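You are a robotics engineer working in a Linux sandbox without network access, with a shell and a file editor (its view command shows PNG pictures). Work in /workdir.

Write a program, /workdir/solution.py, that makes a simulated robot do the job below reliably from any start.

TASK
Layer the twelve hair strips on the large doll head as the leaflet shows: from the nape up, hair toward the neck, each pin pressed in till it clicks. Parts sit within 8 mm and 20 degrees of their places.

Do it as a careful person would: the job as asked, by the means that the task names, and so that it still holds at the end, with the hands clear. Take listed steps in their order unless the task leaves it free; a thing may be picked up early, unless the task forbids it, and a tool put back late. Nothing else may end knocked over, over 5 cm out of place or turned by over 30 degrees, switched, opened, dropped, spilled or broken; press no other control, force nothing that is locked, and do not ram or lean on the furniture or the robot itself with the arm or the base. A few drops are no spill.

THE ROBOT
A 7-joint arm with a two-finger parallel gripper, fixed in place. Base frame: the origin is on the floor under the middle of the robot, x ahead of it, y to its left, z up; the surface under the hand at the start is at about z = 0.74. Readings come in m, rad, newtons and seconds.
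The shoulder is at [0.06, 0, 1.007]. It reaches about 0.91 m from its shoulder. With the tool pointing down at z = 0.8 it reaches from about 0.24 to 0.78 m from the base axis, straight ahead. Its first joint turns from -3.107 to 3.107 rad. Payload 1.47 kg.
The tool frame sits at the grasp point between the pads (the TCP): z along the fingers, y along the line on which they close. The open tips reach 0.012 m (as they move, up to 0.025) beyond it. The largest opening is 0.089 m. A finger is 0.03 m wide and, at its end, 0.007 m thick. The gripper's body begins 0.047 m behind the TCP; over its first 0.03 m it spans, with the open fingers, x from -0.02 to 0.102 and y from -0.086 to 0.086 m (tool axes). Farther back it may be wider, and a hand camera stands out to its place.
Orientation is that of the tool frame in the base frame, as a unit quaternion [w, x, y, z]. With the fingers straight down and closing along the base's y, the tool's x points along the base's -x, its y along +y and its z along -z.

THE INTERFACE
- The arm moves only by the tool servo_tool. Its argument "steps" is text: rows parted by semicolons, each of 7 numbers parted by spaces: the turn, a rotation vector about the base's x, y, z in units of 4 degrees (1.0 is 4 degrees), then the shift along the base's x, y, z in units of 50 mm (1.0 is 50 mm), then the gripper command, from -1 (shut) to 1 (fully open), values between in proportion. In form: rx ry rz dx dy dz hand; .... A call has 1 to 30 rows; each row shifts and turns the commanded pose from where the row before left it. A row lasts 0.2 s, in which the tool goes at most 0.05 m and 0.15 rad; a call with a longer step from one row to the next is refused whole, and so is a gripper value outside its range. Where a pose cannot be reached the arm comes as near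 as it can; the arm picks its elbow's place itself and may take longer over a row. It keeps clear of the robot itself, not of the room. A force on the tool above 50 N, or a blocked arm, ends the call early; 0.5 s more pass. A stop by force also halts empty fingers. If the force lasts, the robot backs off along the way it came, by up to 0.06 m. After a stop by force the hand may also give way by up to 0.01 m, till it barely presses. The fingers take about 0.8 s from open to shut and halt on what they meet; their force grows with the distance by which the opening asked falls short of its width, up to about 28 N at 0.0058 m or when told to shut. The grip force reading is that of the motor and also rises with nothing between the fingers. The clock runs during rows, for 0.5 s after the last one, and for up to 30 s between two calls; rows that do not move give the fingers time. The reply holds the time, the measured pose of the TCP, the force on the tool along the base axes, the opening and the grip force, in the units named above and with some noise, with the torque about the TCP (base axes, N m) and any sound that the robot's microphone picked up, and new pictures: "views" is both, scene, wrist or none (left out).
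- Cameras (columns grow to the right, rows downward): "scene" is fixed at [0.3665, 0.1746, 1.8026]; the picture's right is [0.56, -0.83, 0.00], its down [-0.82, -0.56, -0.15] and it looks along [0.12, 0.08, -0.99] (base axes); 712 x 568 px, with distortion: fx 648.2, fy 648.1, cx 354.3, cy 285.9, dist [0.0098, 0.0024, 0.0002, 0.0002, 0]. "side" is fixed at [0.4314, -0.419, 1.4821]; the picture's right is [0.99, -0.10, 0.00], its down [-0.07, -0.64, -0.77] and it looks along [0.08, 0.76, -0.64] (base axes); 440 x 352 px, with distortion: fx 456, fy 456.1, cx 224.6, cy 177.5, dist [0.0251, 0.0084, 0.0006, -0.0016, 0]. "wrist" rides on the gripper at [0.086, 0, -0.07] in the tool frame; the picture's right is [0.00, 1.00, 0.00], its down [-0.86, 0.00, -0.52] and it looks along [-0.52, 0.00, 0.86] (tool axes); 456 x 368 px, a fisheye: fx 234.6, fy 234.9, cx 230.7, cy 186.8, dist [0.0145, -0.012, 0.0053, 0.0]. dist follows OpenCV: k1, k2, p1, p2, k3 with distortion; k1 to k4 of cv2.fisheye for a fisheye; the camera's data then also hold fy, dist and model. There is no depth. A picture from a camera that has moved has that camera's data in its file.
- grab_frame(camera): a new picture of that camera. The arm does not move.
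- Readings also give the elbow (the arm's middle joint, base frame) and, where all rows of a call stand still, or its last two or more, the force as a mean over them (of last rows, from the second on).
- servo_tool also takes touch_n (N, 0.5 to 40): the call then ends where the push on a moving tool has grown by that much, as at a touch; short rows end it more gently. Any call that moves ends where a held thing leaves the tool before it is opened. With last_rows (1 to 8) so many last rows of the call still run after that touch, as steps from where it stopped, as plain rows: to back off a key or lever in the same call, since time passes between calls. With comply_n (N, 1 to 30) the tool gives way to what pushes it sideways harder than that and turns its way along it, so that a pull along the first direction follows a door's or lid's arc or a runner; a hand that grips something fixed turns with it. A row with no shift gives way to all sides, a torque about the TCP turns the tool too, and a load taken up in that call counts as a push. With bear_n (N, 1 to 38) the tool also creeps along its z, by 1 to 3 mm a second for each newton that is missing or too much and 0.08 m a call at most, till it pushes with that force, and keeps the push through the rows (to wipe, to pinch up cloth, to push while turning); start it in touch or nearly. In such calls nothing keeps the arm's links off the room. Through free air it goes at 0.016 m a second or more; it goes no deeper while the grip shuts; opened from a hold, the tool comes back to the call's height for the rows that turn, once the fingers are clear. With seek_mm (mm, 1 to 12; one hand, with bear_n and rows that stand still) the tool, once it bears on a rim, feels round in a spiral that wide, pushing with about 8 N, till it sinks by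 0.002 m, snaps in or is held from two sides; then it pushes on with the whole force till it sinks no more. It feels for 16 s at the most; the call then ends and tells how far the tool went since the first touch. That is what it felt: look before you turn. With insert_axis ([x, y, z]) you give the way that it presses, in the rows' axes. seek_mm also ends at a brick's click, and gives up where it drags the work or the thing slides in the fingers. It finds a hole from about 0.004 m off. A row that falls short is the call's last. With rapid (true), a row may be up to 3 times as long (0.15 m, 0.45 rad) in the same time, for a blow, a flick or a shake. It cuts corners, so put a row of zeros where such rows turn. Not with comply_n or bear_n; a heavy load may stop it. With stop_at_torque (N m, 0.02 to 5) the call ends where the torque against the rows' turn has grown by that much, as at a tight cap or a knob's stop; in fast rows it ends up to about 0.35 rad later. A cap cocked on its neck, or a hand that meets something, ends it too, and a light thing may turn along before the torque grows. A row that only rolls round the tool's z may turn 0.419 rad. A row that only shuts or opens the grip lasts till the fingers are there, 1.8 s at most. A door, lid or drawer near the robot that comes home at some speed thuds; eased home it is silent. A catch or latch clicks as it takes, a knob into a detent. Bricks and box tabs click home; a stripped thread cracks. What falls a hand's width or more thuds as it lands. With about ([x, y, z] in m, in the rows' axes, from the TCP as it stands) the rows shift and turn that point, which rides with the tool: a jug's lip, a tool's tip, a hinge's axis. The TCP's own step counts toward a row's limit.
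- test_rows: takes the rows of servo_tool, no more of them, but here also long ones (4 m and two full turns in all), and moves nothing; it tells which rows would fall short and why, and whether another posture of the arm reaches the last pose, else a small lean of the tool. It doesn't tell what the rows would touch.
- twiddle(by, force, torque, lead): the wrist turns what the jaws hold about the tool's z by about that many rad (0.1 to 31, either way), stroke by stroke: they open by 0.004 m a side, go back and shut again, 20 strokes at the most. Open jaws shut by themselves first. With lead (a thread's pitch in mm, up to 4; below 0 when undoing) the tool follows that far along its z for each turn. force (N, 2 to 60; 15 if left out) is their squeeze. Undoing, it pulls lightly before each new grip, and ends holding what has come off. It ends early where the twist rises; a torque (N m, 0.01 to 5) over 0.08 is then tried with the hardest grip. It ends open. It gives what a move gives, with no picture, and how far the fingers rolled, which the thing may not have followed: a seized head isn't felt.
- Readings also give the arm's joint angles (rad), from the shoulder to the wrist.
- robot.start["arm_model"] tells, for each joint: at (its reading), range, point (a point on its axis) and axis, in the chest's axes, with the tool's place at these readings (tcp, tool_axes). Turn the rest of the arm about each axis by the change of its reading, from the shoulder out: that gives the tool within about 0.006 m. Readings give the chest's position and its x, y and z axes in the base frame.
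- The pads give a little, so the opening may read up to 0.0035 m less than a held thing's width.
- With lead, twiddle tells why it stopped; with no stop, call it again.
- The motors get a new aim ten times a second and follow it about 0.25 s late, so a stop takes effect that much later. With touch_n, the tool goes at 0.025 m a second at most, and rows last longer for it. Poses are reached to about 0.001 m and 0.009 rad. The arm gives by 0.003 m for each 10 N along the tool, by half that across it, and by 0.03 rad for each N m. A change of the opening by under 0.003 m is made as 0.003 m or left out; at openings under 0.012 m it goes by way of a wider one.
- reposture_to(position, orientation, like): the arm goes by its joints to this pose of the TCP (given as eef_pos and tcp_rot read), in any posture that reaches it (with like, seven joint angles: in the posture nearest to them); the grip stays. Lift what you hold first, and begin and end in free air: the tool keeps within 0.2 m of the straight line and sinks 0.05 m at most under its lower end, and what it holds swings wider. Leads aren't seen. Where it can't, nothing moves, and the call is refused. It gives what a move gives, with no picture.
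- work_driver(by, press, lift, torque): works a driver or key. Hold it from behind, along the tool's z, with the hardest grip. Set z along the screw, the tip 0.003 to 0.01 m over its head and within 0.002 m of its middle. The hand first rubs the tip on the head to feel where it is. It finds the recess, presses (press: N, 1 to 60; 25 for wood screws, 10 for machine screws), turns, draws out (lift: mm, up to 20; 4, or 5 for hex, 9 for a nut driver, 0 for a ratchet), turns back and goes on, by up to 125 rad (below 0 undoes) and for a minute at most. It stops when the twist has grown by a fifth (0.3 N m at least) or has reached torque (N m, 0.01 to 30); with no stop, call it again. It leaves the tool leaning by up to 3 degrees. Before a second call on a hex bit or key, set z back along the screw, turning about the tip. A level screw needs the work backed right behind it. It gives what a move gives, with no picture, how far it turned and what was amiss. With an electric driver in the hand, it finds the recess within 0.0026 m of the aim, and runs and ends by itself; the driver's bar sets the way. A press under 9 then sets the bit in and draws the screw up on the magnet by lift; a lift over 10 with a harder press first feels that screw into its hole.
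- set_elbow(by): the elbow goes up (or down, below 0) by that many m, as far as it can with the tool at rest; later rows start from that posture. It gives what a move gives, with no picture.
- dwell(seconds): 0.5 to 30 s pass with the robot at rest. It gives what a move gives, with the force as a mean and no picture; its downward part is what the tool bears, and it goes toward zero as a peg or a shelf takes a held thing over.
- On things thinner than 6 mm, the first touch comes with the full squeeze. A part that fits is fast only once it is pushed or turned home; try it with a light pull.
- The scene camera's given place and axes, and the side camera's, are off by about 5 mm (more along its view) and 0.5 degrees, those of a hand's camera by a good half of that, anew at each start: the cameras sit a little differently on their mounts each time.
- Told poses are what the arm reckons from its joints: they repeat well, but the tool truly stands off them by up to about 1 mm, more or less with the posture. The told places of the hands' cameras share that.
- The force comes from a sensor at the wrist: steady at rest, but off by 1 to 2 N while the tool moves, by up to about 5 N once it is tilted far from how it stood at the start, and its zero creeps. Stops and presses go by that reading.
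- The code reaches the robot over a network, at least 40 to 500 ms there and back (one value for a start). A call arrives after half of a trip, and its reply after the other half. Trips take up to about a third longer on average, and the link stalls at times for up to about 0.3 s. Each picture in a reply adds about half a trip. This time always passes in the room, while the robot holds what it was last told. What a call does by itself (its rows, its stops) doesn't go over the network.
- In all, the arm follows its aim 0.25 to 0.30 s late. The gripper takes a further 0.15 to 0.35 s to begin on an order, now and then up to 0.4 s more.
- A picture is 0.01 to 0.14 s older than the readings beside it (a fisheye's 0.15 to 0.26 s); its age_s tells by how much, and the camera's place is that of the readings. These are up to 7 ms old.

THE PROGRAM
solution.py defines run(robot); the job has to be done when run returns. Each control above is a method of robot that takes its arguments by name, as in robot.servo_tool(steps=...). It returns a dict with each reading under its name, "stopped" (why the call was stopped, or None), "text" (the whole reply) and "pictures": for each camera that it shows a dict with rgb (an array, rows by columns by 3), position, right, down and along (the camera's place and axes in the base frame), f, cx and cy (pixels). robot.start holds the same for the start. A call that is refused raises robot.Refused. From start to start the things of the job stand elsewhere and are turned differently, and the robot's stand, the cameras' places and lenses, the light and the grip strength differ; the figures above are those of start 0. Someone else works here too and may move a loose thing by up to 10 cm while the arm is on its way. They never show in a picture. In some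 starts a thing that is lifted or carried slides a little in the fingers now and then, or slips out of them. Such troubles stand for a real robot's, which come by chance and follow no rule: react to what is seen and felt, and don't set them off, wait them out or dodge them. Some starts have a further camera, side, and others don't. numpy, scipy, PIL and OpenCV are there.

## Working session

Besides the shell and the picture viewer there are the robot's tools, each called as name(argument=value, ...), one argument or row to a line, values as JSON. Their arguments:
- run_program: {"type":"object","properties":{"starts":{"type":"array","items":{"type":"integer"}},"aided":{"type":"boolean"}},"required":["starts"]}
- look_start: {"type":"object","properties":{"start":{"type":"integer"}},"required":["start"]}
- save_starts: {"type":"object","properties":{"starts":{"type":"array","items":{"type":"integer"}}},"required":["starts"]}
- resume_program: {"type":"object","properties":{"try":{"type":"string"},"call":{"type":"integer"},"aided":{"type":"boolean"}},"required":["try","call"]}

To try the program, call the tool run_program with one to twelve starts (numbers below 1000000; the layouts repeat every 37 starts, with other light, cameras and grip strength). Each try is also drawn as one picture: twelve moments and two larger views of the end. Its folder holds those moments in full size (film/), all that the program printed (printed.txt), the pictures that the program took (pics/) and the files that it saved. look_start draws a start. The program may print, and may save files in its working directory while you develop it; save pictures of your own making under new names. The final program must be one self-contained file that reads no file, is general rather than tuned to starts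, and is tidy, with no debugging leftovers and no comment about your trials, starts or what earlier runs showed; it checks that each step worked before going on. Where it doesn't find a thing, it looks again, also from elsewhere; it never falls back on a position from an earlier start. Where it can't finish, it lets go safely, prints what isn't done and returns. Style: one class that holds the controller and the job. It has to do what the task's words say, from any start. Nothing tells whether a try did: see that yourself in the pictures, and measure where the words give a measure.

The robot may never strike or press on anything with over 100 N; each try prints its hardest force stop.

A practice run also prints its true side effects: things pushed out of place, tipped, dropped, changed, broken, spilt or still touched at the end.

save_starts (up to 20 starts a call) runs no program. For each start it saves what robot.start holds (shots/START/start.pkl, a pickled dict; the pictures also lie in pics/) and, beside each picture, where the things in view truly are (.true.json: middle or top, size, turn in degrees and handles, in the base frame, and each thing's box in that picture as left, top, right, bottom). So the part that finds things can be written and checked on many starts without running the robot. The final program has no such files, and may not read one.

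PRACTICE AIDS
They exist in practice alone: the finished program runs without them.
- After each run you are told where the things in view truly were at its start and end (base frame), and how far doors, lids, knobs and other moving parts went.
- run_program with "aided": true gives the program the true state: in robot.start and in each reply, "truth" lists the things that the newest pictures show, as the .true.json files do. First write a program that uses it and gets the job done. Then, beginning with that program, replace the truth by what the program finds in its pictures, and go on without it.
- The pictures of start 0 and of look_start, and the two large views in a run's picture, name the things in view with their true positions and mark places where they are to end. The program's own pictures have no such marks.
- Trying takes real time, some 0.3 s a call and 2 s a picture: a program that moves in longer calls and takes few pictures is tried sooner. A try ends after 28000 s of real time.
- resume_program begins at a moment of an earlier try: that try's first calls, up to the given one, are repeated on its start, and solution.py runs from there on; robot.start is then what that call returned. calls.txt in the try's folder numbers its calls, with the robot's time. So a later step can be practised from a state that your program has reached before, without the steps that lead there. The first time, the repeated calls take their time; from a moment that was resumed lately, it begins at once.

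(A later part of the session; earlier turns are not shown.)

```bash
cd /workdir; cat src/d_station.py src/e_strips.py
```

```text
    # ---------------------------------------------------------------- the station

    def look(self, camera="wrist"):
        """A picture, taken after the arm has stood still for longer than a picture's age."""
        time.sleep(0.3)
        view = make_view(self.robot.grab_frame(camera=camera)["pictures"][camera],
                         self.camera_fix if camera == "wrist" else None)
        if camera == "wrist":
            view.opening = self.width
            view.red, view.hidden = redness(view), self.hidden(view)
            self.tool = view.told @ inverse(CAMERA)
        return view

    @staticmethod
    def facing(point, distance, attitudes, raised=0.0):
        """Tool poses with these attitudes whose camera sees the point, so many degrees above its axis."""
        sight = (CAMERA @ turn("x", raised) @ shift(z=distance))[:3, 3]
        return pose(attitudes[..., :3, :3], point - attitudes[..., :3, :3] @ sight)

    @staticmethod
    def find_head(view):
        """The station frame that best explains the dark dots of a picture as the head's holes, and its score."""
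        top = TABLE_Z + SEATS[4, 2, 3]
        distance = np.linalg.norm(on_level(view, view.centre, top) - view.frame[:3, 3])
        dots, contrast = dark_dots(view, np.clip(view.focal[0] * 4.5 * MM / distance, 3, 6))
        pale = cv2.medianBlur(np.ascontiguousarray(view.rgb.min(2)), 11)
        dots = dots[sample(pale, dots) > 0.55 * np.percentile(pale, 99)]
        middles = on_level(view, dots, top)
        middles = middles[np.hypot(middles[:, 0], middles[:, 1]) < 1.0]
        if not len(middles):
            return None, 0.0
        normals = SEATS[:, :3, 2]
        around = np.radians(np.arange(0, 360, 30))
        rim = np.c_[0.85 * np.cos(around), 0.85 * np.sin(around), np.full(12, 0.527)]
        pattern = HEAD_CENTRE + HEAD_RADIUS * np.vstack([normals, unit(normals[:-3] + normals[3:]), rim])
        dark = np.minimum(cv2.dilate(contrast, np.ones((3, 3))), 0.4)
        plain = cv2.GaussianBlur(contrast, (0, 0), 1.0)
        best = None, 0.0
        for yaw in range(0, 360, 3):
            frames = pose(None, middles) @ turn("z", yaw) @ pose(None, -SEATS[4, :3, 3])
            pixels = project(view, apply(frames, pattern))
            score = sample(dark, pixels[:, :12]).mean(1) - 1.5 * sample(plain, pixels[:, 12:]).mean(1)
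            if score.max() > best[1]:
                best = frames[score.argmax()], score.max()
        return best

    def locate_station(self):
        """Finds the head roughly: in the start's pictures, else with the arm elsewhere."""
        views = [make_view(picture) for picture in self.robot.start["pictures"].values()]
        for bearing in (None, 0, 45, -45, 90, -90):
            if bearing is not None:
                outlook = turn("z", bearing) @ shift(0.36, 0, TABLE_Z + 0.38) @ hand_down(0, 40)
                self.go(outlook)
                views = [self.look(camera) for camera in self.robot.start["pictures"]]
            frame, score = max(map(self.find_head, views), key=lambda found: found[1])
            if score > 0.27:
                self.station = frame
                return True
        return False

    def survey(self, wanted, stray=0.0):
        """Pictures of the station from several sides, each up to so many degrees off the usual one."""
        views = []
        self.set_opening(0)
        for (x, y, z), distance, yaw, pitch in wanted:
            yaw, pitch = (yaw, pitch) + stray * self.chance.uniform(-1, 1, 2) * [1, 0.4]
            options = np.array(list(product((0, -20, 20), (0, -10, 10, -20), (0, 0.04))))
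            options = options[np.argsort(np.abs(options) @ [0.5, 1, 300], kind="stable")]
            point = apply(self.station, np.array([[x, y, z]]) * MM)[0]
            tools = np.array([self.facing(point, distance + further, self.station @ hand_down(yaw + dy, pitch + dp), 8)
                              for dy, dp, further in options])
            usable = self.solve(tools)[1] & (self.travel_clearance(tools) > 0.035)
            if any(self.go(tool) for tool in tools[usable][:3]):
                views.append(self.look())
        return views

    def match_holes(self, view, dots, tolerance):
        """Pairs of a hole of the head or the racks (station frame) and the dot that shows it."""
        holes = np.vstack([SEATS[:, :3, 3], RACK_HOLES])
        normals = np.vstack([SEATS[:, :3, 2], np.tile([0, 0, 1], (len(RACK_HOLES), 1))]) @ self.station[:3, :3].T
        points = apply(self.station, holes)
        pixels = project(view, points)
        miss, nearest = cKDTree(dots).query(pixels)
        good = (miss < tolerance) & ((unit(view.frame[:3, 3] - points) * normals).sum(1) > 0.6)
        good &= sample(view.hidden, pixels) == 0
        good[12:] &= ~self.behind_head(view.frame[:3, 3], points[12:])
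        return holes[good], dots[nearest[good]]

    def calibrate(self, views):
        """Fits the station's place and the hand camera's mounting error to the holes; True if they fit."""
        if len(views) < 3:
            return False
        frame, score = max(map(self.find_head, views), key=lambda found: found[1])
        if score < 0.2:
            return False
        self.station = frame
        top = apply(self.station, SEATS[4:5, :3, 3])[0]
        dots = [dark_dots(view, view.focal[0] * 4.5 * MM / np.linalg.norm(top - view.frame[:3, 3]))[0] for view in views]
        first, x = self.station, np.zeros(9)
        spread = np.r_[[4 * MM] * 3, [0.008] * 3, 0.02, 0.02, 3]

        def adopt(x):
            self.camera_fix, self.station = twist(x[:6]), first @ shift(x[6], x[7]) @ turn("z", x[8])
            for view in views:
                view.frame = view.told @ self.camera_fix

        def misses(x):
            adopt(x)
            return np.concatenate([(project(view, apply(self.station, holes)) - seen).ravel()
                                   for view, (holes, seen) in zip(views, pairs)] + [0.5 * x / spread])

        for tolerance in (8, 4, 2, 1.5):
            pairs = [self.match_holes(view, found, tolerance) for view, found in zip(views, dots)]
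            x = least_squares(misses, x, x_scale=spread, loss="soft_l1", f_scale=0.5).x
            error = misses(x)[:-len(x)]
        return sum(len(holes) >= 10 for holes, _ in pairs) >= 3 and np.sqrt(np.mean(error ** 2)) < 0.6

    def behind_head(self, eye, points, margin=3 * MM):
        """Which points the head hides from an eye."""
        centre = apply(self.station, HEAD_CENTRE[None])[0]
        line = points - eye
        t = np.clip(((centre - eye) * line).sum(-1) / (line ** 2).sum(-1), 0, 1)[..., None]
        return (np.linalg.norm(eye + t * line - centre, axis=-1) < HEAD_RADIUS + margin) & (t[..., 0] < 1)

    @staticmethod
    def hidden(view):
        """Mask of the pixels that the hand covers or that lie outside the lens's circle."""
        mask = np.ones(view.rgb.shape[:2], np.uint8)
        cv2.circle(mask, tuple(np.round(view.centre).astype(int).tolist()), int(1.01 * view.focal[0]), 0, -1)
        mask[[0, -1]] = mask[:, [0, -1]] = 1
        inner, tip = view.opening / 2 / MM, fingertip(view.opening) / MM
        parts = [list(product((-20, 21), range(-60, 61, 20), (-46, -60)))]
        for side in (-1, 1):
            parts.append([(x, side * (inner + y), tip - z) for x, y, z in product((-16, 16), (0, 7.5), (-0.5, 40))])
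            parts.append([(x, side * (inner + y), tip - z) for x, y, z in product((-10, 10), (5, 13), (15, 40))])
            parts.append([(x, side * (inner + y), tip - z) for x in (-15, 16)
                          for y, z in ((2, 36), (19, 36), (2, 75), (42, 58), (42, 75))])
        for part in parts:
            pixels = project(view, apply(view.told @ inverse(CAMERA), np.array(part) * MM))
            cv2.fillConvexPoly(mask, cv2.convexHull(np.round(pixels).astype(np.int32)), 1)
        return mask

    # ---------------------------------------------------------------- seeing strips

    def cover_depth(self, eye, lines):
        """How far along each line, as a multiple of it, the fixture first blocks the view from the eye."""
        start, ways = apply(inverse(self.station), eye[None])[0], lines @ self.station[:3, :3]
        depth = np.minimum(start[2] / np.maximum(-ways[..., 2], 1e-6), 9.0)
        for mirror in ([1, 1, 1], [1, -1, 1]):
            origin, way = start * mirror, ways * mirror + 1e-9
            for box in FIXTURE_BOXES:
                low, high = (box[:, 0] - origin) / way, (box[:, 1] - origin) / way
                enter, leave = np.minimum(low, high).max(-1), np.maximum(low, high).min(-1)
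                depth = np.where((enter < leave) & (enter > 0), np.minimum(depth, enter), depth)
            square = (way ** 2).sum(-1)
            for ball in FIXTURE_BALLS[:-1]:
                nearest = way @ (ball[:3] - origin) / square
                inside = nearest ** 2 - (((ball[:3] - origin) ** 2).sum() - ball[3] ** 2) / square
                depth = np.where((inside > 0) & (nearest > 0), np.minimum(depth, nearest - np.sqrt(np.abs(inside))), depth)
        return depth

    def patch(self, view, centre, others=()):
        """The red shape round a point, as a camera aimed straight at it would see it."""
        eye = view.frame[:3, 3]
        reach, along = np.linalg.norm(centre - eye), unit(centre - eye)
        right = unit(np.cross(view.frame[:3, 1], along))
        axes = np.array([right, np.cross(along, right), along])
        grid = (np.arange(PATCH) - (PATCH - 1) / 2) * PATCH_PIXEL
        lines = np.dstack([*np.meshgrid(grid, grid), np.full((PATCH, PATCH), reach)]) @ axes
        pixels = project(view, eye + lines).astype(np.float32)
        blind = cv2.remap(view.hidden, pixels, None, cv2.INTER_NEAREST, borderValue=1)
        for other in others:
            local = (apply(other, COARSE_BALLS[:, :3]) - eye) @ axes.T
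            if local[:, 2].min() > 0.02:
                spots = local[:, :2] / local[:, 2:] * reach / PATCH_PIXEL + (PATCH - 1) / 2
                hull = cv2.convexHull(np.round(spots).astype(np.int32))
                cv2.fillConvexPoly(blind, hull, 1)
                cv2.polylines(blind, [hull], True, 1, int(11 * MM * reach / local[:, 2].min() / PATCH_PIXEL))
        cover = np.kron(self.cover_depth(eye, lines[1::3, 1::3]), np.ones((3, 3))) * reach
        cover = cv2.erode(np.where(blind > 0, 0, cover), np.ones((7, 7)))
        red = cv2.GaussianBlur(cv2.remap(view.red, pixels, None, cv2.INTER_CUBIC), (0, 0), 0.8) > RED
        red = (red & (blind == 0) & (cover > reach - 0.05)).astype(np.uint8)
        red = cv2.morphologyEx(red, cv2.MORPH_CLOSE, cv2.getStructuringElement(cv2.MORPH_ELLIPSE, (9, 9)))
        shapes = [c for c in cv2.findContours(red, cv2.RETR_EXTERNAL, cv2.CHAIN_APPROX_NONE)[0]
                  if cv2.contourArea(c) > 150 and cv2.pointPolygonTest(c, (PATCH / 2, PATCH / 2), True) > -36]
        red = cv2.drawContours(np.zeros_like(red), shapes, -1, 1, -1)
        distance = cv2.distanceTransform(1 - red, cv2.DIST_L2, 5) - cv2.distanceTransform(red, cv2.DIST_L2, 5)
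        distance = cv2.GaussianBlur(np.clip(distance - 0.5 * np.sign(distance), -60, 60), (0, 0), 0.8) * PATCH_PIXEL
        slope = unit(np.dstack(np.gradient(distance)[::-1]))
        edge = np.concatenate([c[::3, 0] for c in shapes] + [np.zeros((0, 2), int)])
        edge = (edge + 0.5 * slope[edge[:, 1], edge[:, 0]] - (PATCH - 1) / 2) * PATCH_PIXEL
        return SimpleNamespace(eye=eye, reach=reach, axes=axes, cover=cover, distance=distance, slope=slope, edge=edge,
                               weight=min(1.0, 0.15 / reach) ** 2)

    def support_misses(self, frames):
        """How far strips reach into the fixture, and how far their two ends float above it, like outline_misses."""
        points, each = apply(frames, STRIP_BODY), np.arange(len(frames))[:, None]
        probes = self.fixture_distance(points + np.r_[np.zeros((1, 3)), MM * np.eye(3)][:, None, None])
        gaps, normals = probes[0], unit(np.moveaxis(probes[1:] - probes[0], 0, -1))
        pin = apply(inverse(self.station), points[:, 1])
        sunk = (np.linalg.norm(pin[:, None] - RACK_HOLES, axis=2).min(1) < 6 * MM) | (pin[:, 0] < TABLE_FRONT + 3 * MM)
        sunk |= np.abs(pin[:, 1] - TABLE_SEAM) < 7 * MM
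        gaps[sunk, :2] = np.maximum(gaps[sunk, :2], 0)
        ends = np.c_[gaps[:, :len(BOUND_END)].argmin(1), gaps[:, len(BOUND_END):].argmin(1) + len(BOUND_END)]
        misses = np.hstack([-gaps, gaps[each, ends]])
        weights = np.broadcast_to(np.r_[20, np.full(len(STRIP_BODY) - 1, 8), 20, 12], misses.shape) * (misses > -0.3 * MM)
        return misses, weights, np.hstack([points, points[each, ends]]), np.hstack([-normals, normals[each, ends]])

    def fit_poses(self, frames, patches, balls, stride, softness):
        """Moves each strip pose to fit the patches and to rest on something; gives the poses and how badly they fit."""
        each, evidence = np.arange(len(frames))[:, None], sum(patch.weight for patch in patches)
        for soft in softness:
            points, middles = apply(frames, balls[:, :3]), apply(frames, STRIP_MIDDLE)
            terms = [self.support_misses(frames)]
            for patch in patches:
                misses, weights, ball, ways = outline_misses(patch, points, balls, stride)
                terms.append((misses + 0.2 * MM, weights * patch.weight / evidence, points[each, ball], ways))
            misses, weights, places, ways = (np.concatenate(part, 1) for part in zip(*terms))
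            misses = np.maximum(misses, 0)
            cost = (weights * np.log1p((np.minimum(misses, 8 * MM) / MM) ** 2)).sum(1)
            weights = weights * np.where(misses > 0, 1, 0.02) / (1 + (misses / soft) ** 2)
            rows = np.dstack([ways, np.cross(places - middles, ways) / 0.02])
            normal = np.swapaxes(rows * weights[..., None], 1, 2)
            steps = -np.linalg.solve(normal @ rows + 0.2 * np.eye(6), normal @ misses[..., None])[..., 0]
            steps *= np.minimum(1.3, 6 * MM / (np.linalg.norm(steps, axis=1, keepdims=True) + 1e-9))
            spins = Rotation.from_rotvec(steps[:, 3:] / 0.02).as_matrix()
            frames = pose(spins, middles[:, 0] + steps[:, :3]) @ pose(None, -middles[:, 0]) @ frames
        return frames, cost

    def fit_strip(self, views, centre, others=(), guess=None):
        """The pose of the strip near a point, searched afresh unless guessed, and its misfit; None without one."""
        patches = [patch for patch in (self.patch(view, centre, others) for view in views)
                   if len(patch.edge) > 15 and (patch.cover > patch.reach - 0.01)[60:120, 60:120].mean() > 0.35]
        if len(patches) < min(2, len(views)):
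            return None, np.inf
        if guess is None:
            lying = np.array([turn("z", yaw) @ turn("y", roll) @ turn("x", -12 * (roll == 0)) @ shift(0, -0.021, -0.005)
                              for yaw in range(0, 360, 45) for roll in (0, 60, -60, 180)])
            frames, costs = self.fit_poses(pose(None, centre) @ lying, patches, COARSE_BALLS, 3,
                                           np.linspace(6, 2, 16) * MM)
            frames = frames[np.argsort(costs)]
            frames = frames[~np.triu(angle_between(frames[:, None], frames[None]) < 12, 1).any(0)][:4]
        else:
            frames = guess[None]
        frames, costs = self.fit_poses(frames, patches, FINE_BALLS, 1, np.linspace(2.5, 1, 12) * MM)
        return frames[costs.argmin()], costs.min()

    def find_strips(self, views, around=None, known=()):
        """The strips that lie round the head, or near one point, besides the known ones: pose and misfit, best first."""
        x, y, z = np.meshgrid(np.arange(-186, 246, 3), np.arange(-330, 331, 3), (5, 12, 19), indexing="ij")
        cells = apply(self.station, np.stack([x, y, z], -1).reshape(-1, 3) * MM)
        votes, looks = np.zeros(len(cells)), np.zeros(len(cells))
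        for view in views:
            eye, pixels = view.frame[:3, 3], project(view, cells)
            seen = (sample(view.hidden, pixels) == 0) & (self.cover_depth(eye, cells - eye) > 1)
            seen &= ~self.behind_head(eye, cells, self.hair_margin())
            looks += seen
            votes += seen & (sample(view.red, pixels) > RED)
        filled = (votes >= np.maximum(1, 0.7 * looks)) * np.minimum(votes / 2, 1)
        if around is not None:
            filled[np.linalg.norm((cells - around)[:, :2], axis=1) > NEARBY + 0.02] = 0

        def clear_off(points, reach):
            filled[cKDTree(points[:, :2]).query(cells[:, :2], distance_upper_bound=reach)[0] < 1] = 0

        for frame in known:
            clear_off(apply(frame, COARSE_BALLS[:, :3]), 9 * MM)
        known, frames, misfits = [*known, *self.station @ SEATS[self.seated]], [], []
        for _ in range(24):
            mass = cv2.GaussianBlur(filled.reshape(x.shape).sum(2), (0, 0), 3)
            if mass.max() < 0.25:
                break
            peak = cells.reshape(x.shape + (3,))[np.unravel_index(mass.argmax(), mass.shape)][1]
            near = np.linalg.norm((cells - peak)[:, :2], axis=1) < 0.028
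            frame, misfit = self.fit_strip(views, np.average(cells[near], 0, filled[near]), [*known, *frames])
            before = filled[near].sum()
            if frame is not None:
                clear_off(apply(frame, COARSE_BALLS[:, :3]), 9 * MM)
            if filled[near].sum() < 0.8 * before:
                frames.append(frame)
                misfits.append(misfit)
            else:
                clear_off(peak[None], 15 * MM)

        # Strips that touch make one shape: each is fitted again with the others left out of it.
        for k in list(range(len(frames))) * 2:
            if misfits[k] > 0.8 * GOOD_FIT:
                others = [*known, *frames[:k], *frames[k + 1:]]
                frame, misfits[k] = self.fit_strip(views, middle(frames[k]), others)
                frames[k] = frames[k] if frame is None else frame
        return [(frames[k], misfits[k]) for k in np.argsort(misfits) if np.isfinite(misfits[k])]

    def record(self, frame):
        """An entry for a loose strip, which takes over the troubles counted for those known near its place."""
        near = [old for old in self.loose if np.linalg.norm(middle(old.frame) - middle(frame)) < 0.025]
        return SimpleNamespace(frame=frame, measured=False, failures=max((old.failures for old in near), default=0),
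                               pushes=max((old.pushes for old in near), default=0))

    def viewpoints(self, strip, toward):
        """Tool poses for close pictures of a strip from two or three sides, near the given tool pose if it can be."""
        centre, points = middle(strip.frame), apply(strip.frame, COARSE_BALLS[::3, :3])
        yaw, pitch = np.array(list(product(range(0, 360, 30), (-20, 0, 20, 40)))).T
        ranges = ((0.115, 28), (0.135, 12), (0.16, 28), (0.19, 12), (0.24, 12))
        tools = np.concatenate([self.facing(centre, distance, hand_down(yaw, pitch), raised) for distance, raised in ranges])
        room = self.travel_clearance(tools)
        tools, room = tools[room > 15 * MM], room[room > 15 * MM]
        joints, usable = self.solve(tools)
        usable &= self.arm_clearance(joints) > 15 * MM
        eyes = (tools @ CAMERA)[:, :3, 3]
        blocked = [np.mean((self.cover_depth(eye, points - eye) < 0.95) | self.behind_head(eye, points, self.hair_margin()))
                   for eye in eyes]
        costs = (np.linalg.norm(eyes - centre, axis=1) / 0.03 + 8 * np.array(blocked) + np.maximum(0.03 - room, 0) / 0.015
                 + 0.4 * np.abs(joints - self.solve(toward[None])[0]).sum(1) + 0.4 * joints[:, 2] ** 2)
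        costs[~usable] = np.inf
        sights = unit(eyes - centre)
        while np.isfinite(costs).any():
            best = costs.argmin()
            apart = np.degrees(np.arccos(np.clip(sights @ sights[best], -1, 1)))
            costs = np.where(apart < 12, np.inf, costs + np.maximum(45 - apart, 0) / 8)
            yield tools[best]

    def hair_margin(self):
        return 16 * MM if self.seated else 2 * MM

    def inspect(self, strip, toward):
        """Measures a strip's pose from close by; True if a strip was seen there and its shape fits."""
        views, centre = [], middle(strip.frame)
        for tool in islice(self.viewpoints(strip, toward), 6):
            if not self.go(tool):
                continue
            views.append(self.look())
            if len(views) < 2:
                continue
            frame, misfit = self.fit_strip(views, centre, self.other_strips(strip))
            if frame is not None and np.linalg.norm(middle(frame) - centre) > 8 * MM:
                frame, misfit = self.fit_strip(views, middle(frame), self.other_strips(strip))
            self.report("inspect", len(views), misfit, frame, strip.frame)
            enough = GOOD_FIT + 15 * (len(views) - 2) + 40 * strip.failures * (len(views) == 4)
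            if misfit > enough and len(views) > 2:
                far = [s for s in self.loose if np.linalg.norm(middle(s.frame) - centre) > NEARBY]
                found = self.find_strips(views, centre, [s.frame for s in far])
                self.report("  nearby", *[x for pair in found for x in pair])
                if not found:
                    return False
                if found[0][1] < enough:
                    frame, misfit = found[0]
                    self.loose = far + [strip] + [self.record(other) for other, poor in found[1:] if poor < 6 * GOOD_FIT]
            if misfit < enough:
                strip.frame, strip.measured = frame, True
                return True
            if len(views) == 4:
                break
        return False

    def has_slid(self):
        """Whether the held strip's bound end is seen off its place between the fingers."""
        view, strip = self.look(), self.tool @ self.held
        on, ahead = (sample(view.red, project(view, apply(strip, np.array(list(spots)) * MM))) > RED
                     for spots in (product((-4, 0, 4), [-3], (2, 4, 6, 8)), product((-4, 0, 4), (-9, -11), [0])))
        self.report("in hand", round(on.mean(), 1).__str__(), round(ahead.mean(), 1).__str__())
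        return on.mean() < 0.2 or ahead.mean() > 0.6
```

```bash
cd /workdir; cat src/f_plan.py
```

```text
    # ---------------------------------------------------------------- planning

    def effort(self, stages, strips, costs):
        """Adds to the costs how tight and awkward the stages (tool poses, openings) are; infinite if impossible.

        The arm has to reach the first stage and the last."""
        costs, spare = np.array(costs, float), np.full(len(costs), 1.0)
        for tools, opening in stages:
            alive = np.isfinite(costs) & (spare > 0)
            fingers, hand = self.hand_clearance(tools[alive], np.broadcast_to(opening, costs.shape)[alive], strips)
            spare[alive] = np.min([spare[alive], fingers - 1.2 * MM, (hand - 3 * MM) / 3], 0)
        costs += np.where(spare > 0, 2.5 * np.clip(1 - spare / (3 * MM), 0, 1) ** 2, np.inf)
        for tools, _ in (stages[0], stages[-1]):
            alive = np.isfinite(costs)
            if alive.any():
                joints, usable = self.solve(tools[alive])
                strain = 0.4 * joints[:, 2] ** 2 + 2 * np.maximum([0.75, 0.5] - joints[:, [3, 5]], 0).sum(1)
                strain += np.maximum(np.abs(joints[:, 4]) - 1, 0)
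                arm = self.arm_clearance(joints)
                costs[alive] += np.where(usable & (arm > 5 * MM), strain + np.maximum(1 - arm / 0.025, 0), np.inf)
        return costs

    def wariness(self, tools):
        """A cost for tool poses like those from which a pick or a push has failed."""
        costs = np.zeros(len(tools))
        for failed in self.mishaps:
            apart = np.linalg.norm(tools[:, :3, 3] - failed[:3, 3], axis=1)
            costs += 3 * np.exp(-(apart / 0.012) ** 2 - (angle_between(tools, failed) / 15) ** 2)
        return costs

    def can_come_to(self, tool, opening):
        return self.way_out(tool, self.solve(tool[None])[0][0], opening) is not None

    def seat_pose(self, hole, height=0.0):
        return self.station @ SEATS[hole] @ shift(z=SEAT_HEIGHT + height)

    def seating_costs(self, hole):
        """What it takes to press a pin into this hole with each of the pinning grasps."""
        seated, poised = self.seat_pose(hole) @ PINNING.tool, self.seat_pose(hole, POISED) @ PINNING.tool
        stages = [(seated, 18 * MM), (seated, 25 * MM), (seated @ shift(z=-HOVER), 25 * MM), (poised, 18 * MM)]
        return self.effort(stages, self.other_strips(), PINNING.cost)

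    @staticmethod
    def lift(frames):
        """The first move with a strip: along its pin if it stands on it, as the pin may be in a hole; else up."""
        return pose(None, 14 * MM * np.where(frames[..., 2:3, 2] > 0.9, frames[..., :3, 2], [0, 0, 1]))

    def picking_costs(self, frames, grasps, costs, strips):
        """What it takes to pick strips up with these grasps, and the opening to come with."""
        tools, best = frames @ grasps.tool, []
        for gap, reluctance in ((10 * MM, 0), (6 * MM, 0.6)):
            opening = grasps.width + gap
            stages = [(tools, opening), (shift(z=MM) @ tools, grasps.width), (self.lift(frames) @ tools, grasps.width),
                      (tools @ shift(z=-HOVER / 2), opening), (tools @ shift(z=-HOVER), opening)]
            best.append(self.effort(stages, strips, costs + reluctance))
        return np.minimum(*best), grasps.width + np.where(best[0] <= best[1], 10 * MM, 6 * MM)

    def best_pick(self, strip, grasps, costs, limit):
        """The easiest of these grasps that the hand can come to, or None if none costs less than the limit."""
        useful = (costs < limit) & ((strip.frame @ grasps.tool)[:, 2, 2] < -0.3)
        others, grasps, costs = self.other_strips(strip), grasps[useful], costs[useful]
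        tools = strip.frame @ grasps.tool
        tips = apply(tools, hand_points(grasps.width + 6 * MM)[:, TIP_CORNERS])
        raised = np.maximum(2.2 * MM - self.room_distance(tips).min(1), 0)
        tools = shift(z=raised) @ tools
        grasps.tool = inverse(strip.frame) @ tools
        costs = costs + 1.5 * raised / MM + self.wariness(tools) + strip.failures * self.chance.random(len(costs))
        order = np.flatnonzero(raised < 1.8 * MM)
        order, best = order[np.argsort(costs[order], kind="stable")], None
        for some in np.split(order, range(200, len(order), 200)):
            if not len(some) or limit < costs[some[0]]:
                break
            totals, openings = self.picking_costs(strip.frame, grasps[some], costs[some], others)
            for k in np.argsort(totals)[:4]:
                if totals[k] < limit and self.can_come_to(tools[some[k]] @ shift(z=-HOVER), openings[k]):
                    limit = totals[k]
                    best = SimpleNamespace(strip=strip, start=tools[some[k]], grasp=grasps[some[k]], opening=openings[k],
                                           cost=totals[k])
        return best

    def free_places(self):
        """Level frames on the table at which a strip could lie, and how near each comes to other things."""
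        if self.places is None:
            x, y, yaw = np.array(list(product(range(-120, 215, 15), range(-195, 226, 15), range(0, 360, 30)))).T
            places = self.station @ shift(x * MM, y * MM) @ turn("z", yaw) @ shift(y=-19 * MM)
            body = apply(places @ LYING, STRIP_BODY[[0, 2, 5, 10, 13, -1, -6, -13, -18, -31, -36]])
            body[..., 2] = self.station[2, 3] + 12 * MM
            flat = apply(inverse(self.station), body)
            room = np.minimum(self.room_distance(body, table=False), flat[..., 0] - TABLE_FRONT - 20 * MM)
            room = np.minimum(room, flat[..., 1] - TABLE_SEAM - 8 * MM).min(1)
            places, room = places[room > 8 * MM], room[room > 8 * MM]
            self.places = places, np.maximum(30 * MM - room, 0) / (10 * MM) + self.crampedness(places @ LYING, ())
        places, costs = self.places
        room = self.strips_distance(apply(places @ LYING, STRIP_BODY[::4]), self.other_strips()).min(1)
        costs = np.where(room > 12 * MM, costs + np.maximum(35 * MM - room, 0) / (10 * MM), np.inf)
        order = np.argsort(costs)[:np.isfinite(costs).sum()]
        return places[order], costs[order]

    def best_puts(self, hole, way):
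        """Tool poses at which to let go of the held strip, each with the pose in which it should come to rest.

        First come those from which it can be taken again, to be turned over or pinned into this hole."""
        places, costs = self.free_places()
        others, opening, tools = self.other_strips(), way.openings[0], places @ way.tools
        rests, grasp = ((places @ ON_ITS_BACK, TURNING) if way.on_back
                        else (places @ LYING, PINNING[[self.seating_costs(hole).argmin()]]))
        costs = costs + self.chance.random(len(costs)) * (0.3 if way.poor[0] < 5 else 1.5)
        totals = np.full(len(places), np.inf)
        for some in np.split(np.arange(len(places)), range(250, len(places), 250)):
            if not len(some) or totals.min() < costs[some].min() + 0.5:
                break
            totals[some] = self.effort([(tools[some], opening), (tools[some] @ shift(z=-HOVER), opening),
                                        (shift(z=HOVER) @ tools[some], opening)], others, costs[some])
            some = some[np.isfinite(totals[some])]
            again, _ = self.picking_costs(rests[some], grasp.repeat(len(some)), np.zeros(len(some)), others)
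            totals[some] += np.minimum(again, 10)
        order = np.argsort(totals)[:np.isfinite(totals).sum()]
        return list(zip(tools[order], rests[order]))

    def crampedness(self, frames, strips):
        """How hard it is for the hand to come at strips in these poses, 0 at best."""
        spots = apply(frames, np.array([[0, 19, 0], [-16, -12, 0], [16, -12, 0], [-14, 52, 0], [14, 52, 0]]) * MM)
        spots[..., 2] = self.station[2, 3] + 12 * MM
        room = np.minimum(self.room_distance(spots, table=False), self.strips_distance(spots, strips) + 6 * MM)
        x, y, _ = np.moveaxis(apply(inverse(self.station), spots), -1, 0)
        under = np.maximum(0.115 - np.hypot(x - np.clip(x, -0.03, 0), y), 0)
        brink = np.maximum(TABLE_FRONT + 20 * MM - x, 0)
        far = np.maximum(np.linalg.norm((spots - self.model_points[0])[..., :2], axis=-1) - 0.69, 0)
        tight = np.maximum(np.array([42, 12, 12, 12, 12]) * MM - room, 0) + 0.6 * under + brink + 0.3 * far
        return tight @ np.array([4, 1.5, 1.5, 1, 1]) / (40 * MM)

    def push_starts(self, strip):
        """Poses of the shut hand beside a strip, level directions in which it would push it, and their costs."""
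        body, centre = apply(strip.frame, STRIP_BODY), apply(strip.frame, STRIP_CENTRE)[0]
        yaws, (pitch, roll) = np.repeat(np.arange(0, 360, 15), len(PUSH_LEANS)), np.tile(PUSH_LEANS.T, 24)
        attitudes = hand_down(yaws, pitch, roll) @ shift(z=-fingertip(0))
        usable = self.solve(pose(None, centre) @ attitudes)[1]
        usable &= self.hand_clearance(pose(None, centre) @ attitudes, 0)[1] > -20 * MM
        which, side, offset, level = np.array(list(product(np.flatnonzero(usable), (0, 90, 180, 270),
                                                           (-18, -9, 0, 9, 18), (1.5, 15.5)))).reshape(-1, 4).T
        which = which.astype(int)
        heading = turn("z", yaws[which] + side)
        ways = heading[:, :3, 0]
        tools = pose(None, centre + heading[:, :3, 1] * offset[:, None] * MM) @ attitudes[which]
        tools[:, 2, 3] += self.station[2, 3] + level * MM - apply(tools, FINGERTIPS)[..., 2].min(1)
        touch = finger_travel(shift(z=2.5 * MM) @ tools, ways, body).min(1)
        near = finger_travel(tools, ways, body, 3.5 * MM).min(1)
        useful = np.isfinite(touch) & (touch - np.nan_to_num(near) < 20 * MM)
        tools, ways = pose(None, ways[useful] * near[useful, None]) @ tools[useful], ways[useful]
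        costs = (np.hypot(pitch, roll)[which] / 40) ** 2 + 0.6 * (side % 180 == 0) + 0.3 * (level > 2) + np.abs(offset) / 40
        if strip.frame[2, 2] > 0.85:
            costs += 6 * np.clip(-0.3 - heading[:, :3, 0] @ strip.frame[:3, 1], 0, 0.5)
        others, tips = self.other_strips(strip), apply(tools, FINGERTIPS)
        room = np.minimum(self.room_distance(tips), self.strips_distance(tips, others)).min(1)
        keep = (room > 1.4 * MM) & (room < 3 * MM) & ((level[useful] < 2) | (self.room_distance(tips).min(1) < 3 * MM))
        tools, ways, costs = tools[keep], ways[keep], costs[useful][keep]
        keep = self.hand_clearance(tools, 0, others)[1] > 4 * MM
        return tools[keep], ways[keep], costs[keep]

    def pushed(self, frames, tools, ways):
        """Where strips get to between the shut fingers and the fixture; and how far the fingers still reach into them."""
        each, aside = np.arange(len(frames)), MM * np.array([[1, 0, 0], [0, 1, 0], [-1, 0, 0], [0, -1, 0]])
        for _ in range(2):
            points = apply(frames, STRIP_BODY)
            travel = finger_travel(tools, ways, points)
            travel[travel < -12 * MM] = np.inf
            depths = np.maximum(-travel.min(1), 0)
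            frames = give_way(frames, points[each, travel.argmin(1)], ways * depths[:, None])
            points = apply(frames, STRIP_RIM)
            gaps = self.fixture_distance(points + [0, 0, 1.5 * MM], table=False)
            contacts = points[each, gaps.argmin(1)]
            normals = self.fixture_distance(contacts[:, None] + aside, table=False) @ aside / (2 * MM * MM)
            frames = give_way(frames, contacts, normals * np.maximum(-gaps.min(1), 0)[:, None])
        return frames, depths

    def best_push(self, strip):
        """How to push a strip to where the hand has more room: the tool poses at the start and the end, or None."""
        tools, ways, costs = self.push_starts(strip)
        costs = costs + self.wariness(tools) + self.chance.random(len(costs)) * (0.1 + 0.5 * strip.pushes)
        some = np.argsort(costs + self.chance.random(len(costs)))[:1500]
        tools, ways, costs, others = tools[some], ways[some], costs[some], self.other_strips(strip)

        frames, options, alive = np.tile(strip.frame, (len(tools), 1, 1)), [], np.arange(len(tools))
        rim, before = apply(strip.frame, STRIP_RIM), self.crampedness(strip.frame, others)
        front = min(apply(inverse(self.station), rim)[:, 0].min() - MM, TABLE_FRONT + 18 * MM)
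        apart = min(self.strips_distance(rim, others).min(), 0) - 3 * MM
        per_metre = np.where(apply(tools, FINGERTIPS)[..., 2].min(1) > self.station[2, 3] + 8 * MM, 25, 6)
        for length in np.arange(1, 25) * 5 * MM:
            ends = pose(None, ways[alive] * length) @ tools[alive]
            frames, depths = self.pushed(frames, ends, ways[alive])
            points, tips = apply(frames, STRIP_RIM), apply(ends, FINGERTIPS)
            free = (depths < 3.5 * MM) & (self.room_distance(points, table=False).min(1) > -4 * MM)
            free &= (self.room_distance(tips).min(1) > 1.4 * MM) & (self.strips_distance(tips, others).min(1) > MM)
            free &= self.strips_distance(points, others).min(1) > apart
            free &= apply(inverse(self.station), points)[..., 0].min(1) > front
            moved = np.linalg.norm(points - rim, axis=-1).max(1)[free] > 12 * MM
            alive, frames, ends = alive[free], frames[free], ends[free]
            totals = costs[alive] / 2 + self.crampedness(frames, others) - before + per_metre[alive] * length
            options += zip(totals[moved], alive[moved], ends[moved])
        options.sort(key=lambda option: option[0])
        for first in range(0, min(len(options), 2400), 200):
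            totals, which, ends = map(np.array, zip(*options[first:first + 200]))
            starts = tools[which]
            stages = [starts, (starts + ends) / 2, starts @ shift(z=-HOVER), ends @ shift(z=-HOVER), ends]
            totals += self.effort([(shift(z=2 * MM) @ stage, 0) for stage in stages], others, np.zeros(len(totals))) / 2
            for k in np.argsort(totals)[:min(4, np.isfinite(totals).sum())]:
                if self.can_come_to(starts[k] @ shift(z=-HOVER), MM):
                    return SimpleNamespace(strip=strip, start=starts[k], end=ends[k], grasp=None, cost=totals[k])
        return None
```

```bash
cd /workdir; cat src/g_hand.py src/h_job.py src/dev.py src/x6.py; cat ev.sh fl.sh ed.py; nproc
```

```text
    # ---------------------------------------------------------------- handling strips

    def holding(self):
        return self.held is not None and self.opening == 0 and self.width > 0.7 * MM

    def back_off(self, target):
        """Draws the hand back to a pose in free air."""
        self.move(target, rest=1)
        self.settle()

    def feel_to(self, target, step=4 * MM):
        """Goes gently to a pose; True unless something holds the hand up short of it."""
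        for _ in range(2):
            if self.move(target, step=step, rest=1, touch_n=3.5) or np.linalg.norm((self.tool - target)[:3, 3]) < 1.5 * MM:
                return True
            step /= 2
        return False

    def pick(self, plan):
        """Takes up a strip; True if it is in the hand."""
        strip, grasp = plan.strip, plan.grasp
        tool = strip.frame @ grasp.tool
        hover = tool @ shift(z=-HOVER)
        self.set_opening(plan.opening)
        if not self.go(hover):
            return False
        self.settle()
        strip.measured = False
        if self.feel_to(tool):
            self.set_opening(0)
            self.report("grip", grasp.name, grasp.width, self.width)
            self.held = inverse(grasp.tool)
            if self.holding() and self.move(self.lift(strip.frame) @ self.aim, step=4 * MM, rest=1) and self.holding():
                self.loose = [other for other in self.loose if other is not strip]
                return True
            self.held = None
            self.set_opening(plan.opening)
        else:
            self.report("pick blocked", (inverse(tool) @ self.tool)[:3, 3], self.force)
        self.back_off(hover)
        return False

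    def put_down(self, hole):
        """Lays the held strip on a free part of the table; True if it got there."""
        ways = [laying(inverse(self.held)[None], np.array([self.width]), *put) for put in PUTS]
        for _, way in sorted({round(way.poor[0], 3): way for way in ways}.items()):
            for tool, rest in self.best_puts(hole, way)[:16:3]:
                if not self.holding():
                    return False
                if self.go(shift(z=HOVER) @ tool) and self.holding():
                    if self.move(shift(z=8 * MM) @ tool, step=4 * MM, touch_n=5):
                        self.move(tool, step=2 * MM, touch_n=3)
                    self.report("put", self.tool @ self.held, (self.tool - tool)[2, 3], "pitch %.0f fall %.0f" % (np.degrees(np.arcsin(self.tool[2, 0])), 1e3 * apply(self.tool @ self.held, STRIP_BODY)[:, 2].min() - 740), rest)
                    self.held = None
                    self.set_opening(way.openings[0])
                    self.back_off(self.aim @ shift(z=-HOVER))
                    self.loose.append(SimpleNamespace(frame=rest, measured=False, failures=0, pushes=0))
                    return True
        return False

    def let_go(self):
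        """The last resort: lowers the held strip till it touches something, and opens the hand."""
        self.move(shift(z=TABLE_Z - self.aim[2, 3]) @ self.aim, step=4 * MM, touch_n=3)
        self.held = None
        self.set_opening(self.width + RELEASE)
        self.back_off(self.aim @ shift(z=-HOVER))

    def height_over(self, hole):
        """How far the held strip stands above its seat."""
        return (inverse(self.seat_pose(hole)) @ self.tool @ self.held)[2, 3]

    def pin(self, hole):
        """Presses the held strip's pin into a hole; True if it clicked."""
        grasp, axis = inverse(self.held), self.seat_pose(hole)[:3, 2]
        overs = np.array([self.seat_pose(hole, height) @ grasp for height in (0.06, 0.04, 0.022, POISED)])
        if not any(self.holding() and self.go(over) for over in overs[self.solve(overs)[1]]):
            return False
        if not (self.move(self.seat_pose(hole, POISED) @ grasp, step=5 * MM, rest=1, touch_n=10) and self.holding()):
            return False
        self.settle()
        if self.futile < 3 and self.has_slid():
            return False
        self.clicked, free = False, self.force
        self.move(self.seat_pose(hole, -4 * MM) @ grasp, step=1.2 * MM, touch_n=3)
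        self.report("touch", self.height_over(hole), (self.force - free) @ self.seat_pose(hole)[:3, :3])
        if self.height_over(hole) > 5 * MM:
            self.move(self.aim, rest=2, bear_n=12, seek_mm=4, insert_axis=(-axis).tolist())
            self.report("seek", self.height_over(hole), [l for l in self.reply["text"].splitlines() if "since" in l])
            self.aim = self.tool
        while not self.clicked and (self.force - free) @ axis < 30 and self.height_over(hole) > -4 * MM:
            self.move(pose(None, -2 * MM * axis) @ self.aim, step=MM, rest=1)
        self.report("press", self.height_over(hole), (self.force - free) @ self.seat_pose(hole)[:3, :3], "snap" if self.clicked else "NO CLICK")
        self.move(pose(None, ((self.tool - self.aim)[:3, 3] @ axis) * axis) @ self.aim, rest=1)
        if not self.clicked:
            self.back_off(self.seat_pose(hole, POISED) @ grasp)
            return False
        self.held = None
        self.set_opening(25 * MM)
        self.back_off(self.aim @ shift(z=-HOVER))
        self.seated.append(hole)
        return True

    def push(self, plan):
        """Pushes a strip along with the shut fingers, their tips just clear of what they felt under them.

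        True if it went a good part of the way."""
        hover, way = plan.start @ shift(z=-HOVER), pose(None, (plan.end - plan.start)[:3, 3])
        self.set_opening(0)
        if not self.go(hover):
            return False
        self.settle()
        plan.strip.measured = False
        if self.move(shift(z=3 * MM) @ plan.start, step=4 * MM, touch_n=4):
            self.move(shift(z=-4 * MM) @ plan.start, step=MM, touch_n=3)
        height = (self.tool - plan.start)[2, 3]
        self.report("push down", height)
        done = height < 4 * MM
        if done:
            self.aim = self.tool
            start = shift(z=max(height, -2.5 * MM) + 1.2 * MM) @ plan.start
            self.move(start)
            self.move(way @ start, step=4 * MM, rest=1, touch_n=6)
            done = np.linalg.norm((self.tool - start)[:3, 3]) > min(25 * MM, 0.7 * np.linalg.norm(way[:3, 3]))
            self.report("pushed", (self.tool - start)[:3, 3], self.force)
            plan.strip.frame = pose(None, 0.7 * (self.tool - start)[:3, 3] * [1, 1, 0]) @ plan.strip.frame
            self.move(pose(None, -2 * MM * unit(way[:3, 3])) @ self.aim)
        self.back_off(self.aim @ shift(z=-HOVER))
        return done

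    # ---------------------------------------------------------------- the job

    def search(self, views=None):
        """Looks over the station afresh for the strips that are still loose."""
        found = self.find_strips(views or self.survey(SURVEY, 30))
        self.loose = [self.record(frame) for k, (frame, misfit) in enumerate(found)
                      if misfit < (12 if k < len(SEATS) - len(self.seated) else 1.5) * GOOD_FIT]
        self.report("search", len(self.loose), len(self.seated), [int(m) for _, m in found])

    def review(self):
        """Looks at the head from above and from both sides and strikes off the seats that show no strip."""
        self.popped = False
        seats = self.station @ SEATS
        spots = apply(seats, np.array(list(product((-4, 0, 4), (0, 4, 8), [SEAT_HEIGHT / MM + 7]))) * MM)
        seen, bare = np.zeros((2, len(SEATS)))
        for view in self.survey(HEAD_VIEWS):
            pixels = project(view, spots)
            facing = (unit(view.frame[:3, 3] - seats[:, :3, 3]) * seats[:, :3, 2]).sum(1) > 0.7
            shown = (sample(view.hidden, pixels) == 0) & facing[:, None]
            seen += shown.sum(1)
            bare += (shown & (sample(view.red, pixels) < RED)).sum(1)
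        self.report("review", seen.astype(int).tolist(), bare.astype(int).tolist())
        self.seated = [hole for hole in self.seated if bare[hole] <= 0.5 * seen[hole]]

    def choose(self, hole, strips):
        """What to do next with one of these strips: take it for the hole, carry it to a free place, or push it."""
        seating = self.seating_costs(hole)
        plans = [self.best_pick(strip, PINNING, seating, seating.min() + 3) for strip in strips if strip.failures < 2]
        if any(plans):
            return min(filter(None, plans), key=lambda plan: plan.cost + 2 * plan.strip.failures - plan.strip.measured)
        for strip in sorted(strips, key=lambda s: self.crampedness(s.frame, self.other_strips(s))
                            + 2 * (s.failures + s.pushes) + 3 * (s.frame[2, 2] < -0.5)):
            least = CARRYING.cost[(strip.frame @ CARRYING.tool)[:, 2, 2] < -0.8].min()
            plan = self.best_pick(strip, CARRYING, CARRYING.cost, least + 5 + strip.pushes) if strip.failures < 3 else None
            push = None if plan else self.best_push(strip)
            if not plan and (push is None or push.cost > -1):
                plan = self.best_pick(strip, CARRYING, CARRYING.cost, 99)
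            plan = plan or push
            if plan:
                return plan
        return None

    def step(self, hole):
        """Brings one strip nearer to being pinned; False if the map of the strips can't be trusted any more."""
        if not self.loose:
            return False
        plan = self.choose(hole, self.loose)
        strip = plan.strip if plan else min(self.loose, key=lambda strip: strip.failures)
        if not strip.measured:
            if not self.inspect(strip, plan.start if plan else self.tool):
                strip.failures += 1
                return False
            plan = self.choose(hole, [strip])
        if plan is None:
            strip.failures, strip.measured = strip.failures + 1, False
            return True
        self.report_plan(hole, plan)
        if plan.grasp is None:
            strip.pushes += 1
            if self.push(plan):
                strip.failures = 0
            else:
                self.mishaps.append(plan.start)
            return True
        if not self.pick(plan):
            strip.failures += 1
            self.mishaps.append(plan.start)
        elif plan.grasp.name == "pinning" and abs(self.width - plan.grasp.width) < 2.5 * MM and self.pin(hole):
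            return True
        if self.holding() and not self.put_down(hole) and self.holding():
            self.let_go()
            return False
        lost, self.held = self.held is not None, None
        return not lost

    def work(self):
        """Does the job; gives what kept it from being done, or None."""
        if not self.locate_station():
            return "the doll head was not found"
        for stray in (0, 20, 30):
            self.tag = "survey"
            views = self.survey(SURVEY, stray)
            self.tag = ""
            if self.calibrate(views):
                break
        else:
            return "the holes in the doll head could not be measured"
        self.report("station", self.station[:3, 3].round(4).tolist(), np.degrees(np.arctan2(self.station[1, 0], self.station[0, 0])).round(2).item().__str__())
        self.search(views)
        most = 0
        while self.futile < PATIENCE and (self.loose or self.futile < 6):
            if self.popped or len(self.seated) == len(SEATS):
                self.review()
            if len(self.seated) == len(SEATS):
                return None
            if not self.step(min(set(range(len(SEATS))) - set(self.seated))):
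                self.search()
            self.futile = 0 if len(self.seated) > most else self.futile + 1
            most = max(most, len(self.seated))
        return "the other strips could not be " + ("taken and pinned" if self.loose else "found")

    def finish(self):
        """Lets go of anything still held and lifts the hand clear of the work."""
        if self.holding() and not self.put_down(0) and self.holding():
            self.let_go()
        if self.station is not None:
            self.survey(SURVEY[4:5])

    def run(self):
        try:
            trouble = self.work()
        except self.robot.Refused as refusal:
            trouble = f"the robot refused a move ({refusal})"
        self.finish()
        if trouble:
            print(f"Not done: {len(self.seated)} of {len(SEATS)} strips are pinned; {trouble}.")
        else:
            print("All twelve strips are pinned.")


import pickle, time, os
np.set_printoptions(precision=4, suppress=True, linewidth=170)
def _f(x):
    if isinstance(x,np.ndarray) and x.shape==(4,4):
        c=apply(x,STRIP_MIDDLE)[0]*1e3
        return '<%.1f %.1f %.1f y%.0f t%.0f>'%(*c,(np.degrees(np.arctan2(x[1,0],x[0,0]))+360)%360-180,np.degrees(np.arccos(np.clip(x[2,2],-1,1))))
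    if isinstance(x,np.ndarray): return '['+' '.join(_f(float(v)) for v in x)+']'
    if isinstance(x,float): return '%.1fmm'%(x*1e3) if abs(x)<0.0999 else '%.1f'%x
    return str(x)
class Dev(DollHairJob):
    def __init__(s, robot):
        s.log=[]; s.tag=''; s.clock=0; s.calls=0; s.notes=open('notes.txt','w'); s.states=[]; s.full=open('full.txt','w')
        super().__init__(robot)
    def report(s,*a):
        print('%.0f/%d'%(s.clock,s.calls-1),*map(_f,a),file=s.notes,flush=True)
    def note(s, reply):
        super().note(reply); s.clock=reply.get('clock',s.clock); s.reply=reply; s.calls+=1
        if s.stopped and 'as much as was asked' not in s.stopped: s.report('   STOP',s.stopped[:150],s.force,s.width)
        print(s.calls-1,s.clock,s.tool[:3,3],s.joints.round(2).tolist(),s.force,s.width,(s.stopped or '')[:60],file=s.full,flush=True)
        for l in reply['text'].splitlines():
            if l.startswith('heard') and 'snap' not in l: s.report('   ',l)
    def look(s, camera='wrist'):
        v=super().look(camera); s.calls+=1; v.tag=s.tag; v.clock=s.clock; v.call=s.calls-1; v.held=s.held; s.log.append(v); return v
    def swing(s, joints, target=None):
        ok=super().swing(joints,target)
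        if not ok or np.abs(s.joints-joints).max()>0.5: s.report('   swing',ok,joints.round(2).tolist(),s.joints.tolist())
        return ok
    def go(s,target):
        ok=super().go(target)
        if not ok: s.report('   go failed',target[:3,3].round(3).tolist(),s.tool[:3,3].round(3).tolist(),s.joints.tolist())
        return ok
    def report_plan(s,k,p):
        F=inverse(s.station)@p.strip.frame; g=p.grasp
        at='at %s hair %.0f tilt %.0f fails %d'%((apply(F,STRIP_MIDDLE)[0]*1e3).round().astype(int).tolist(),np.degrees(np.arctan2(F[1,1],F[0,1])),np.degrees(np.arccos(F[2,2])),p.strip.failures)
        hand='hand %.0f,%.0f cost %.1f'%(np.degrees(np.arcsin(p.start[2,0])),np.degrees(np.arcsin(p.start[2,1])),p.cost)
        if g is None: s.report('PUSH',at,hand,'z%.0f'%((apply(p.start,FINGERTIPS)[:,2].min()-0.74)*1e3),((p.end-p.start)[:2,3]@s.station[:2,:2]*1e3).round().tolist())
        elif g.name=='pinning': s.report('PIN',k,at,hand,'lean %.0f'%np.degrees(np.arctan2(-g.tool[1,2],-g.tool[2,2])))
        else: s.report('CARRY',at,hand,g.name,'skew %d'%g.skew)
        s.states.append(dict(call=s.calls-1,loose=[dict(vars(x)) for x in s.loose],seated=list(s.seated),plan=p.start))
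    def save(s):
        pickle.dump(dict(views=[{k:x for k,x in vars(v).items() if k not in ('red','hidden')} for v in s.log],station=s.station,fix=s.camera_fix,states=s.states),open('log.pkl','wb'))

def run(robot):
    j=Dev(robot)
    try:
        j.run()
    finally:
        print('cpu %.0f'%time.process_time())
        j.save()
#!/bin/bash
# ev.sh RUN [from] [n] : condensed events
awk -F/ -v t=${2:-0} '$1>=t' runs/$1/notes.txt | grep -v "in hand\| inspect 2 [0-4][0-9]\.\|grip pinning 18.0mm 1[78]\| touch \| press .*snap\|push down -[012]\|it sank and bears\| PIN \| seek \|station\|swing True\| put .* t[0-9]>" | sed 's/mm//g; s/ put <.*t\([0-9]*\)>/ put t\1/; s/(the readings are from.*//; s/the commanded pose is now the measured one//; s/ fails 0//; s/ skew 0//' | awk '/ grip /{if ($4-$5<2 && $5-$4<2) next} {print}' | cut -c1-110 | head -${3:-60}
#!/bin/bash
for r in "$@"; do awk -v r=$(basename $r) '/CARRY/ && /tilt 1[0-8][0-9]/ {f=1; printf "%s %s", r, $0; next} f&&/ grip /{printf " | grip %s",$5} f&&/blocked/{printf " BLOCKED\n"; f=0} f&&/ put /{printf " | put %s %s p%s f%s", $7,$8,$10,$12; g=1; f=0; x=$13; y=$14; sub("<","",x); next} g&&/ inspect /{ a=$5; sub("<","",a); printf " -> %s %.0f\n",$9,sqrt((a-x)^2+($6-y)^2); g=0} g&&/CARRY|PIN|PUSH/{printf "\n"; g=0}' $r/notes.txt; done | sed 's/ fails [0-9]//; s/mm//g; s/_start/_/; s/ skew 0//; s/CARRY at//' | cut -c1-150
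import glob
def sub(a,b):
    hits=[f for f in sorted(glob.glob('src/[a-h]_*.py'))+['src/dev.py'] if a in open(f).read()]
    assert len(hits)==1,(a,hits); s=open(hits[0]).read(); assert s.count(a)==1,(a,s.count(a)); open(hits[0],'w').write(s.replace(a,b))
def between(a,z,b):
    "replace from a up to (not including) z; z=None: to the end of the file"
    hits=[f for f in sorted(glob.glob('src/[a-h]_*.py'))+['src/dev.py'] if a in open(f).read()]
    assert len(hits)==1,(a,hits); s=open(hits[0]).read(); assert s.count(a)==1,a
    i=s.index(a); j=len(s) if z is None else s.index(z,i); open(hits[0],'w').write(s[:i]+b+s[j:])
2
```

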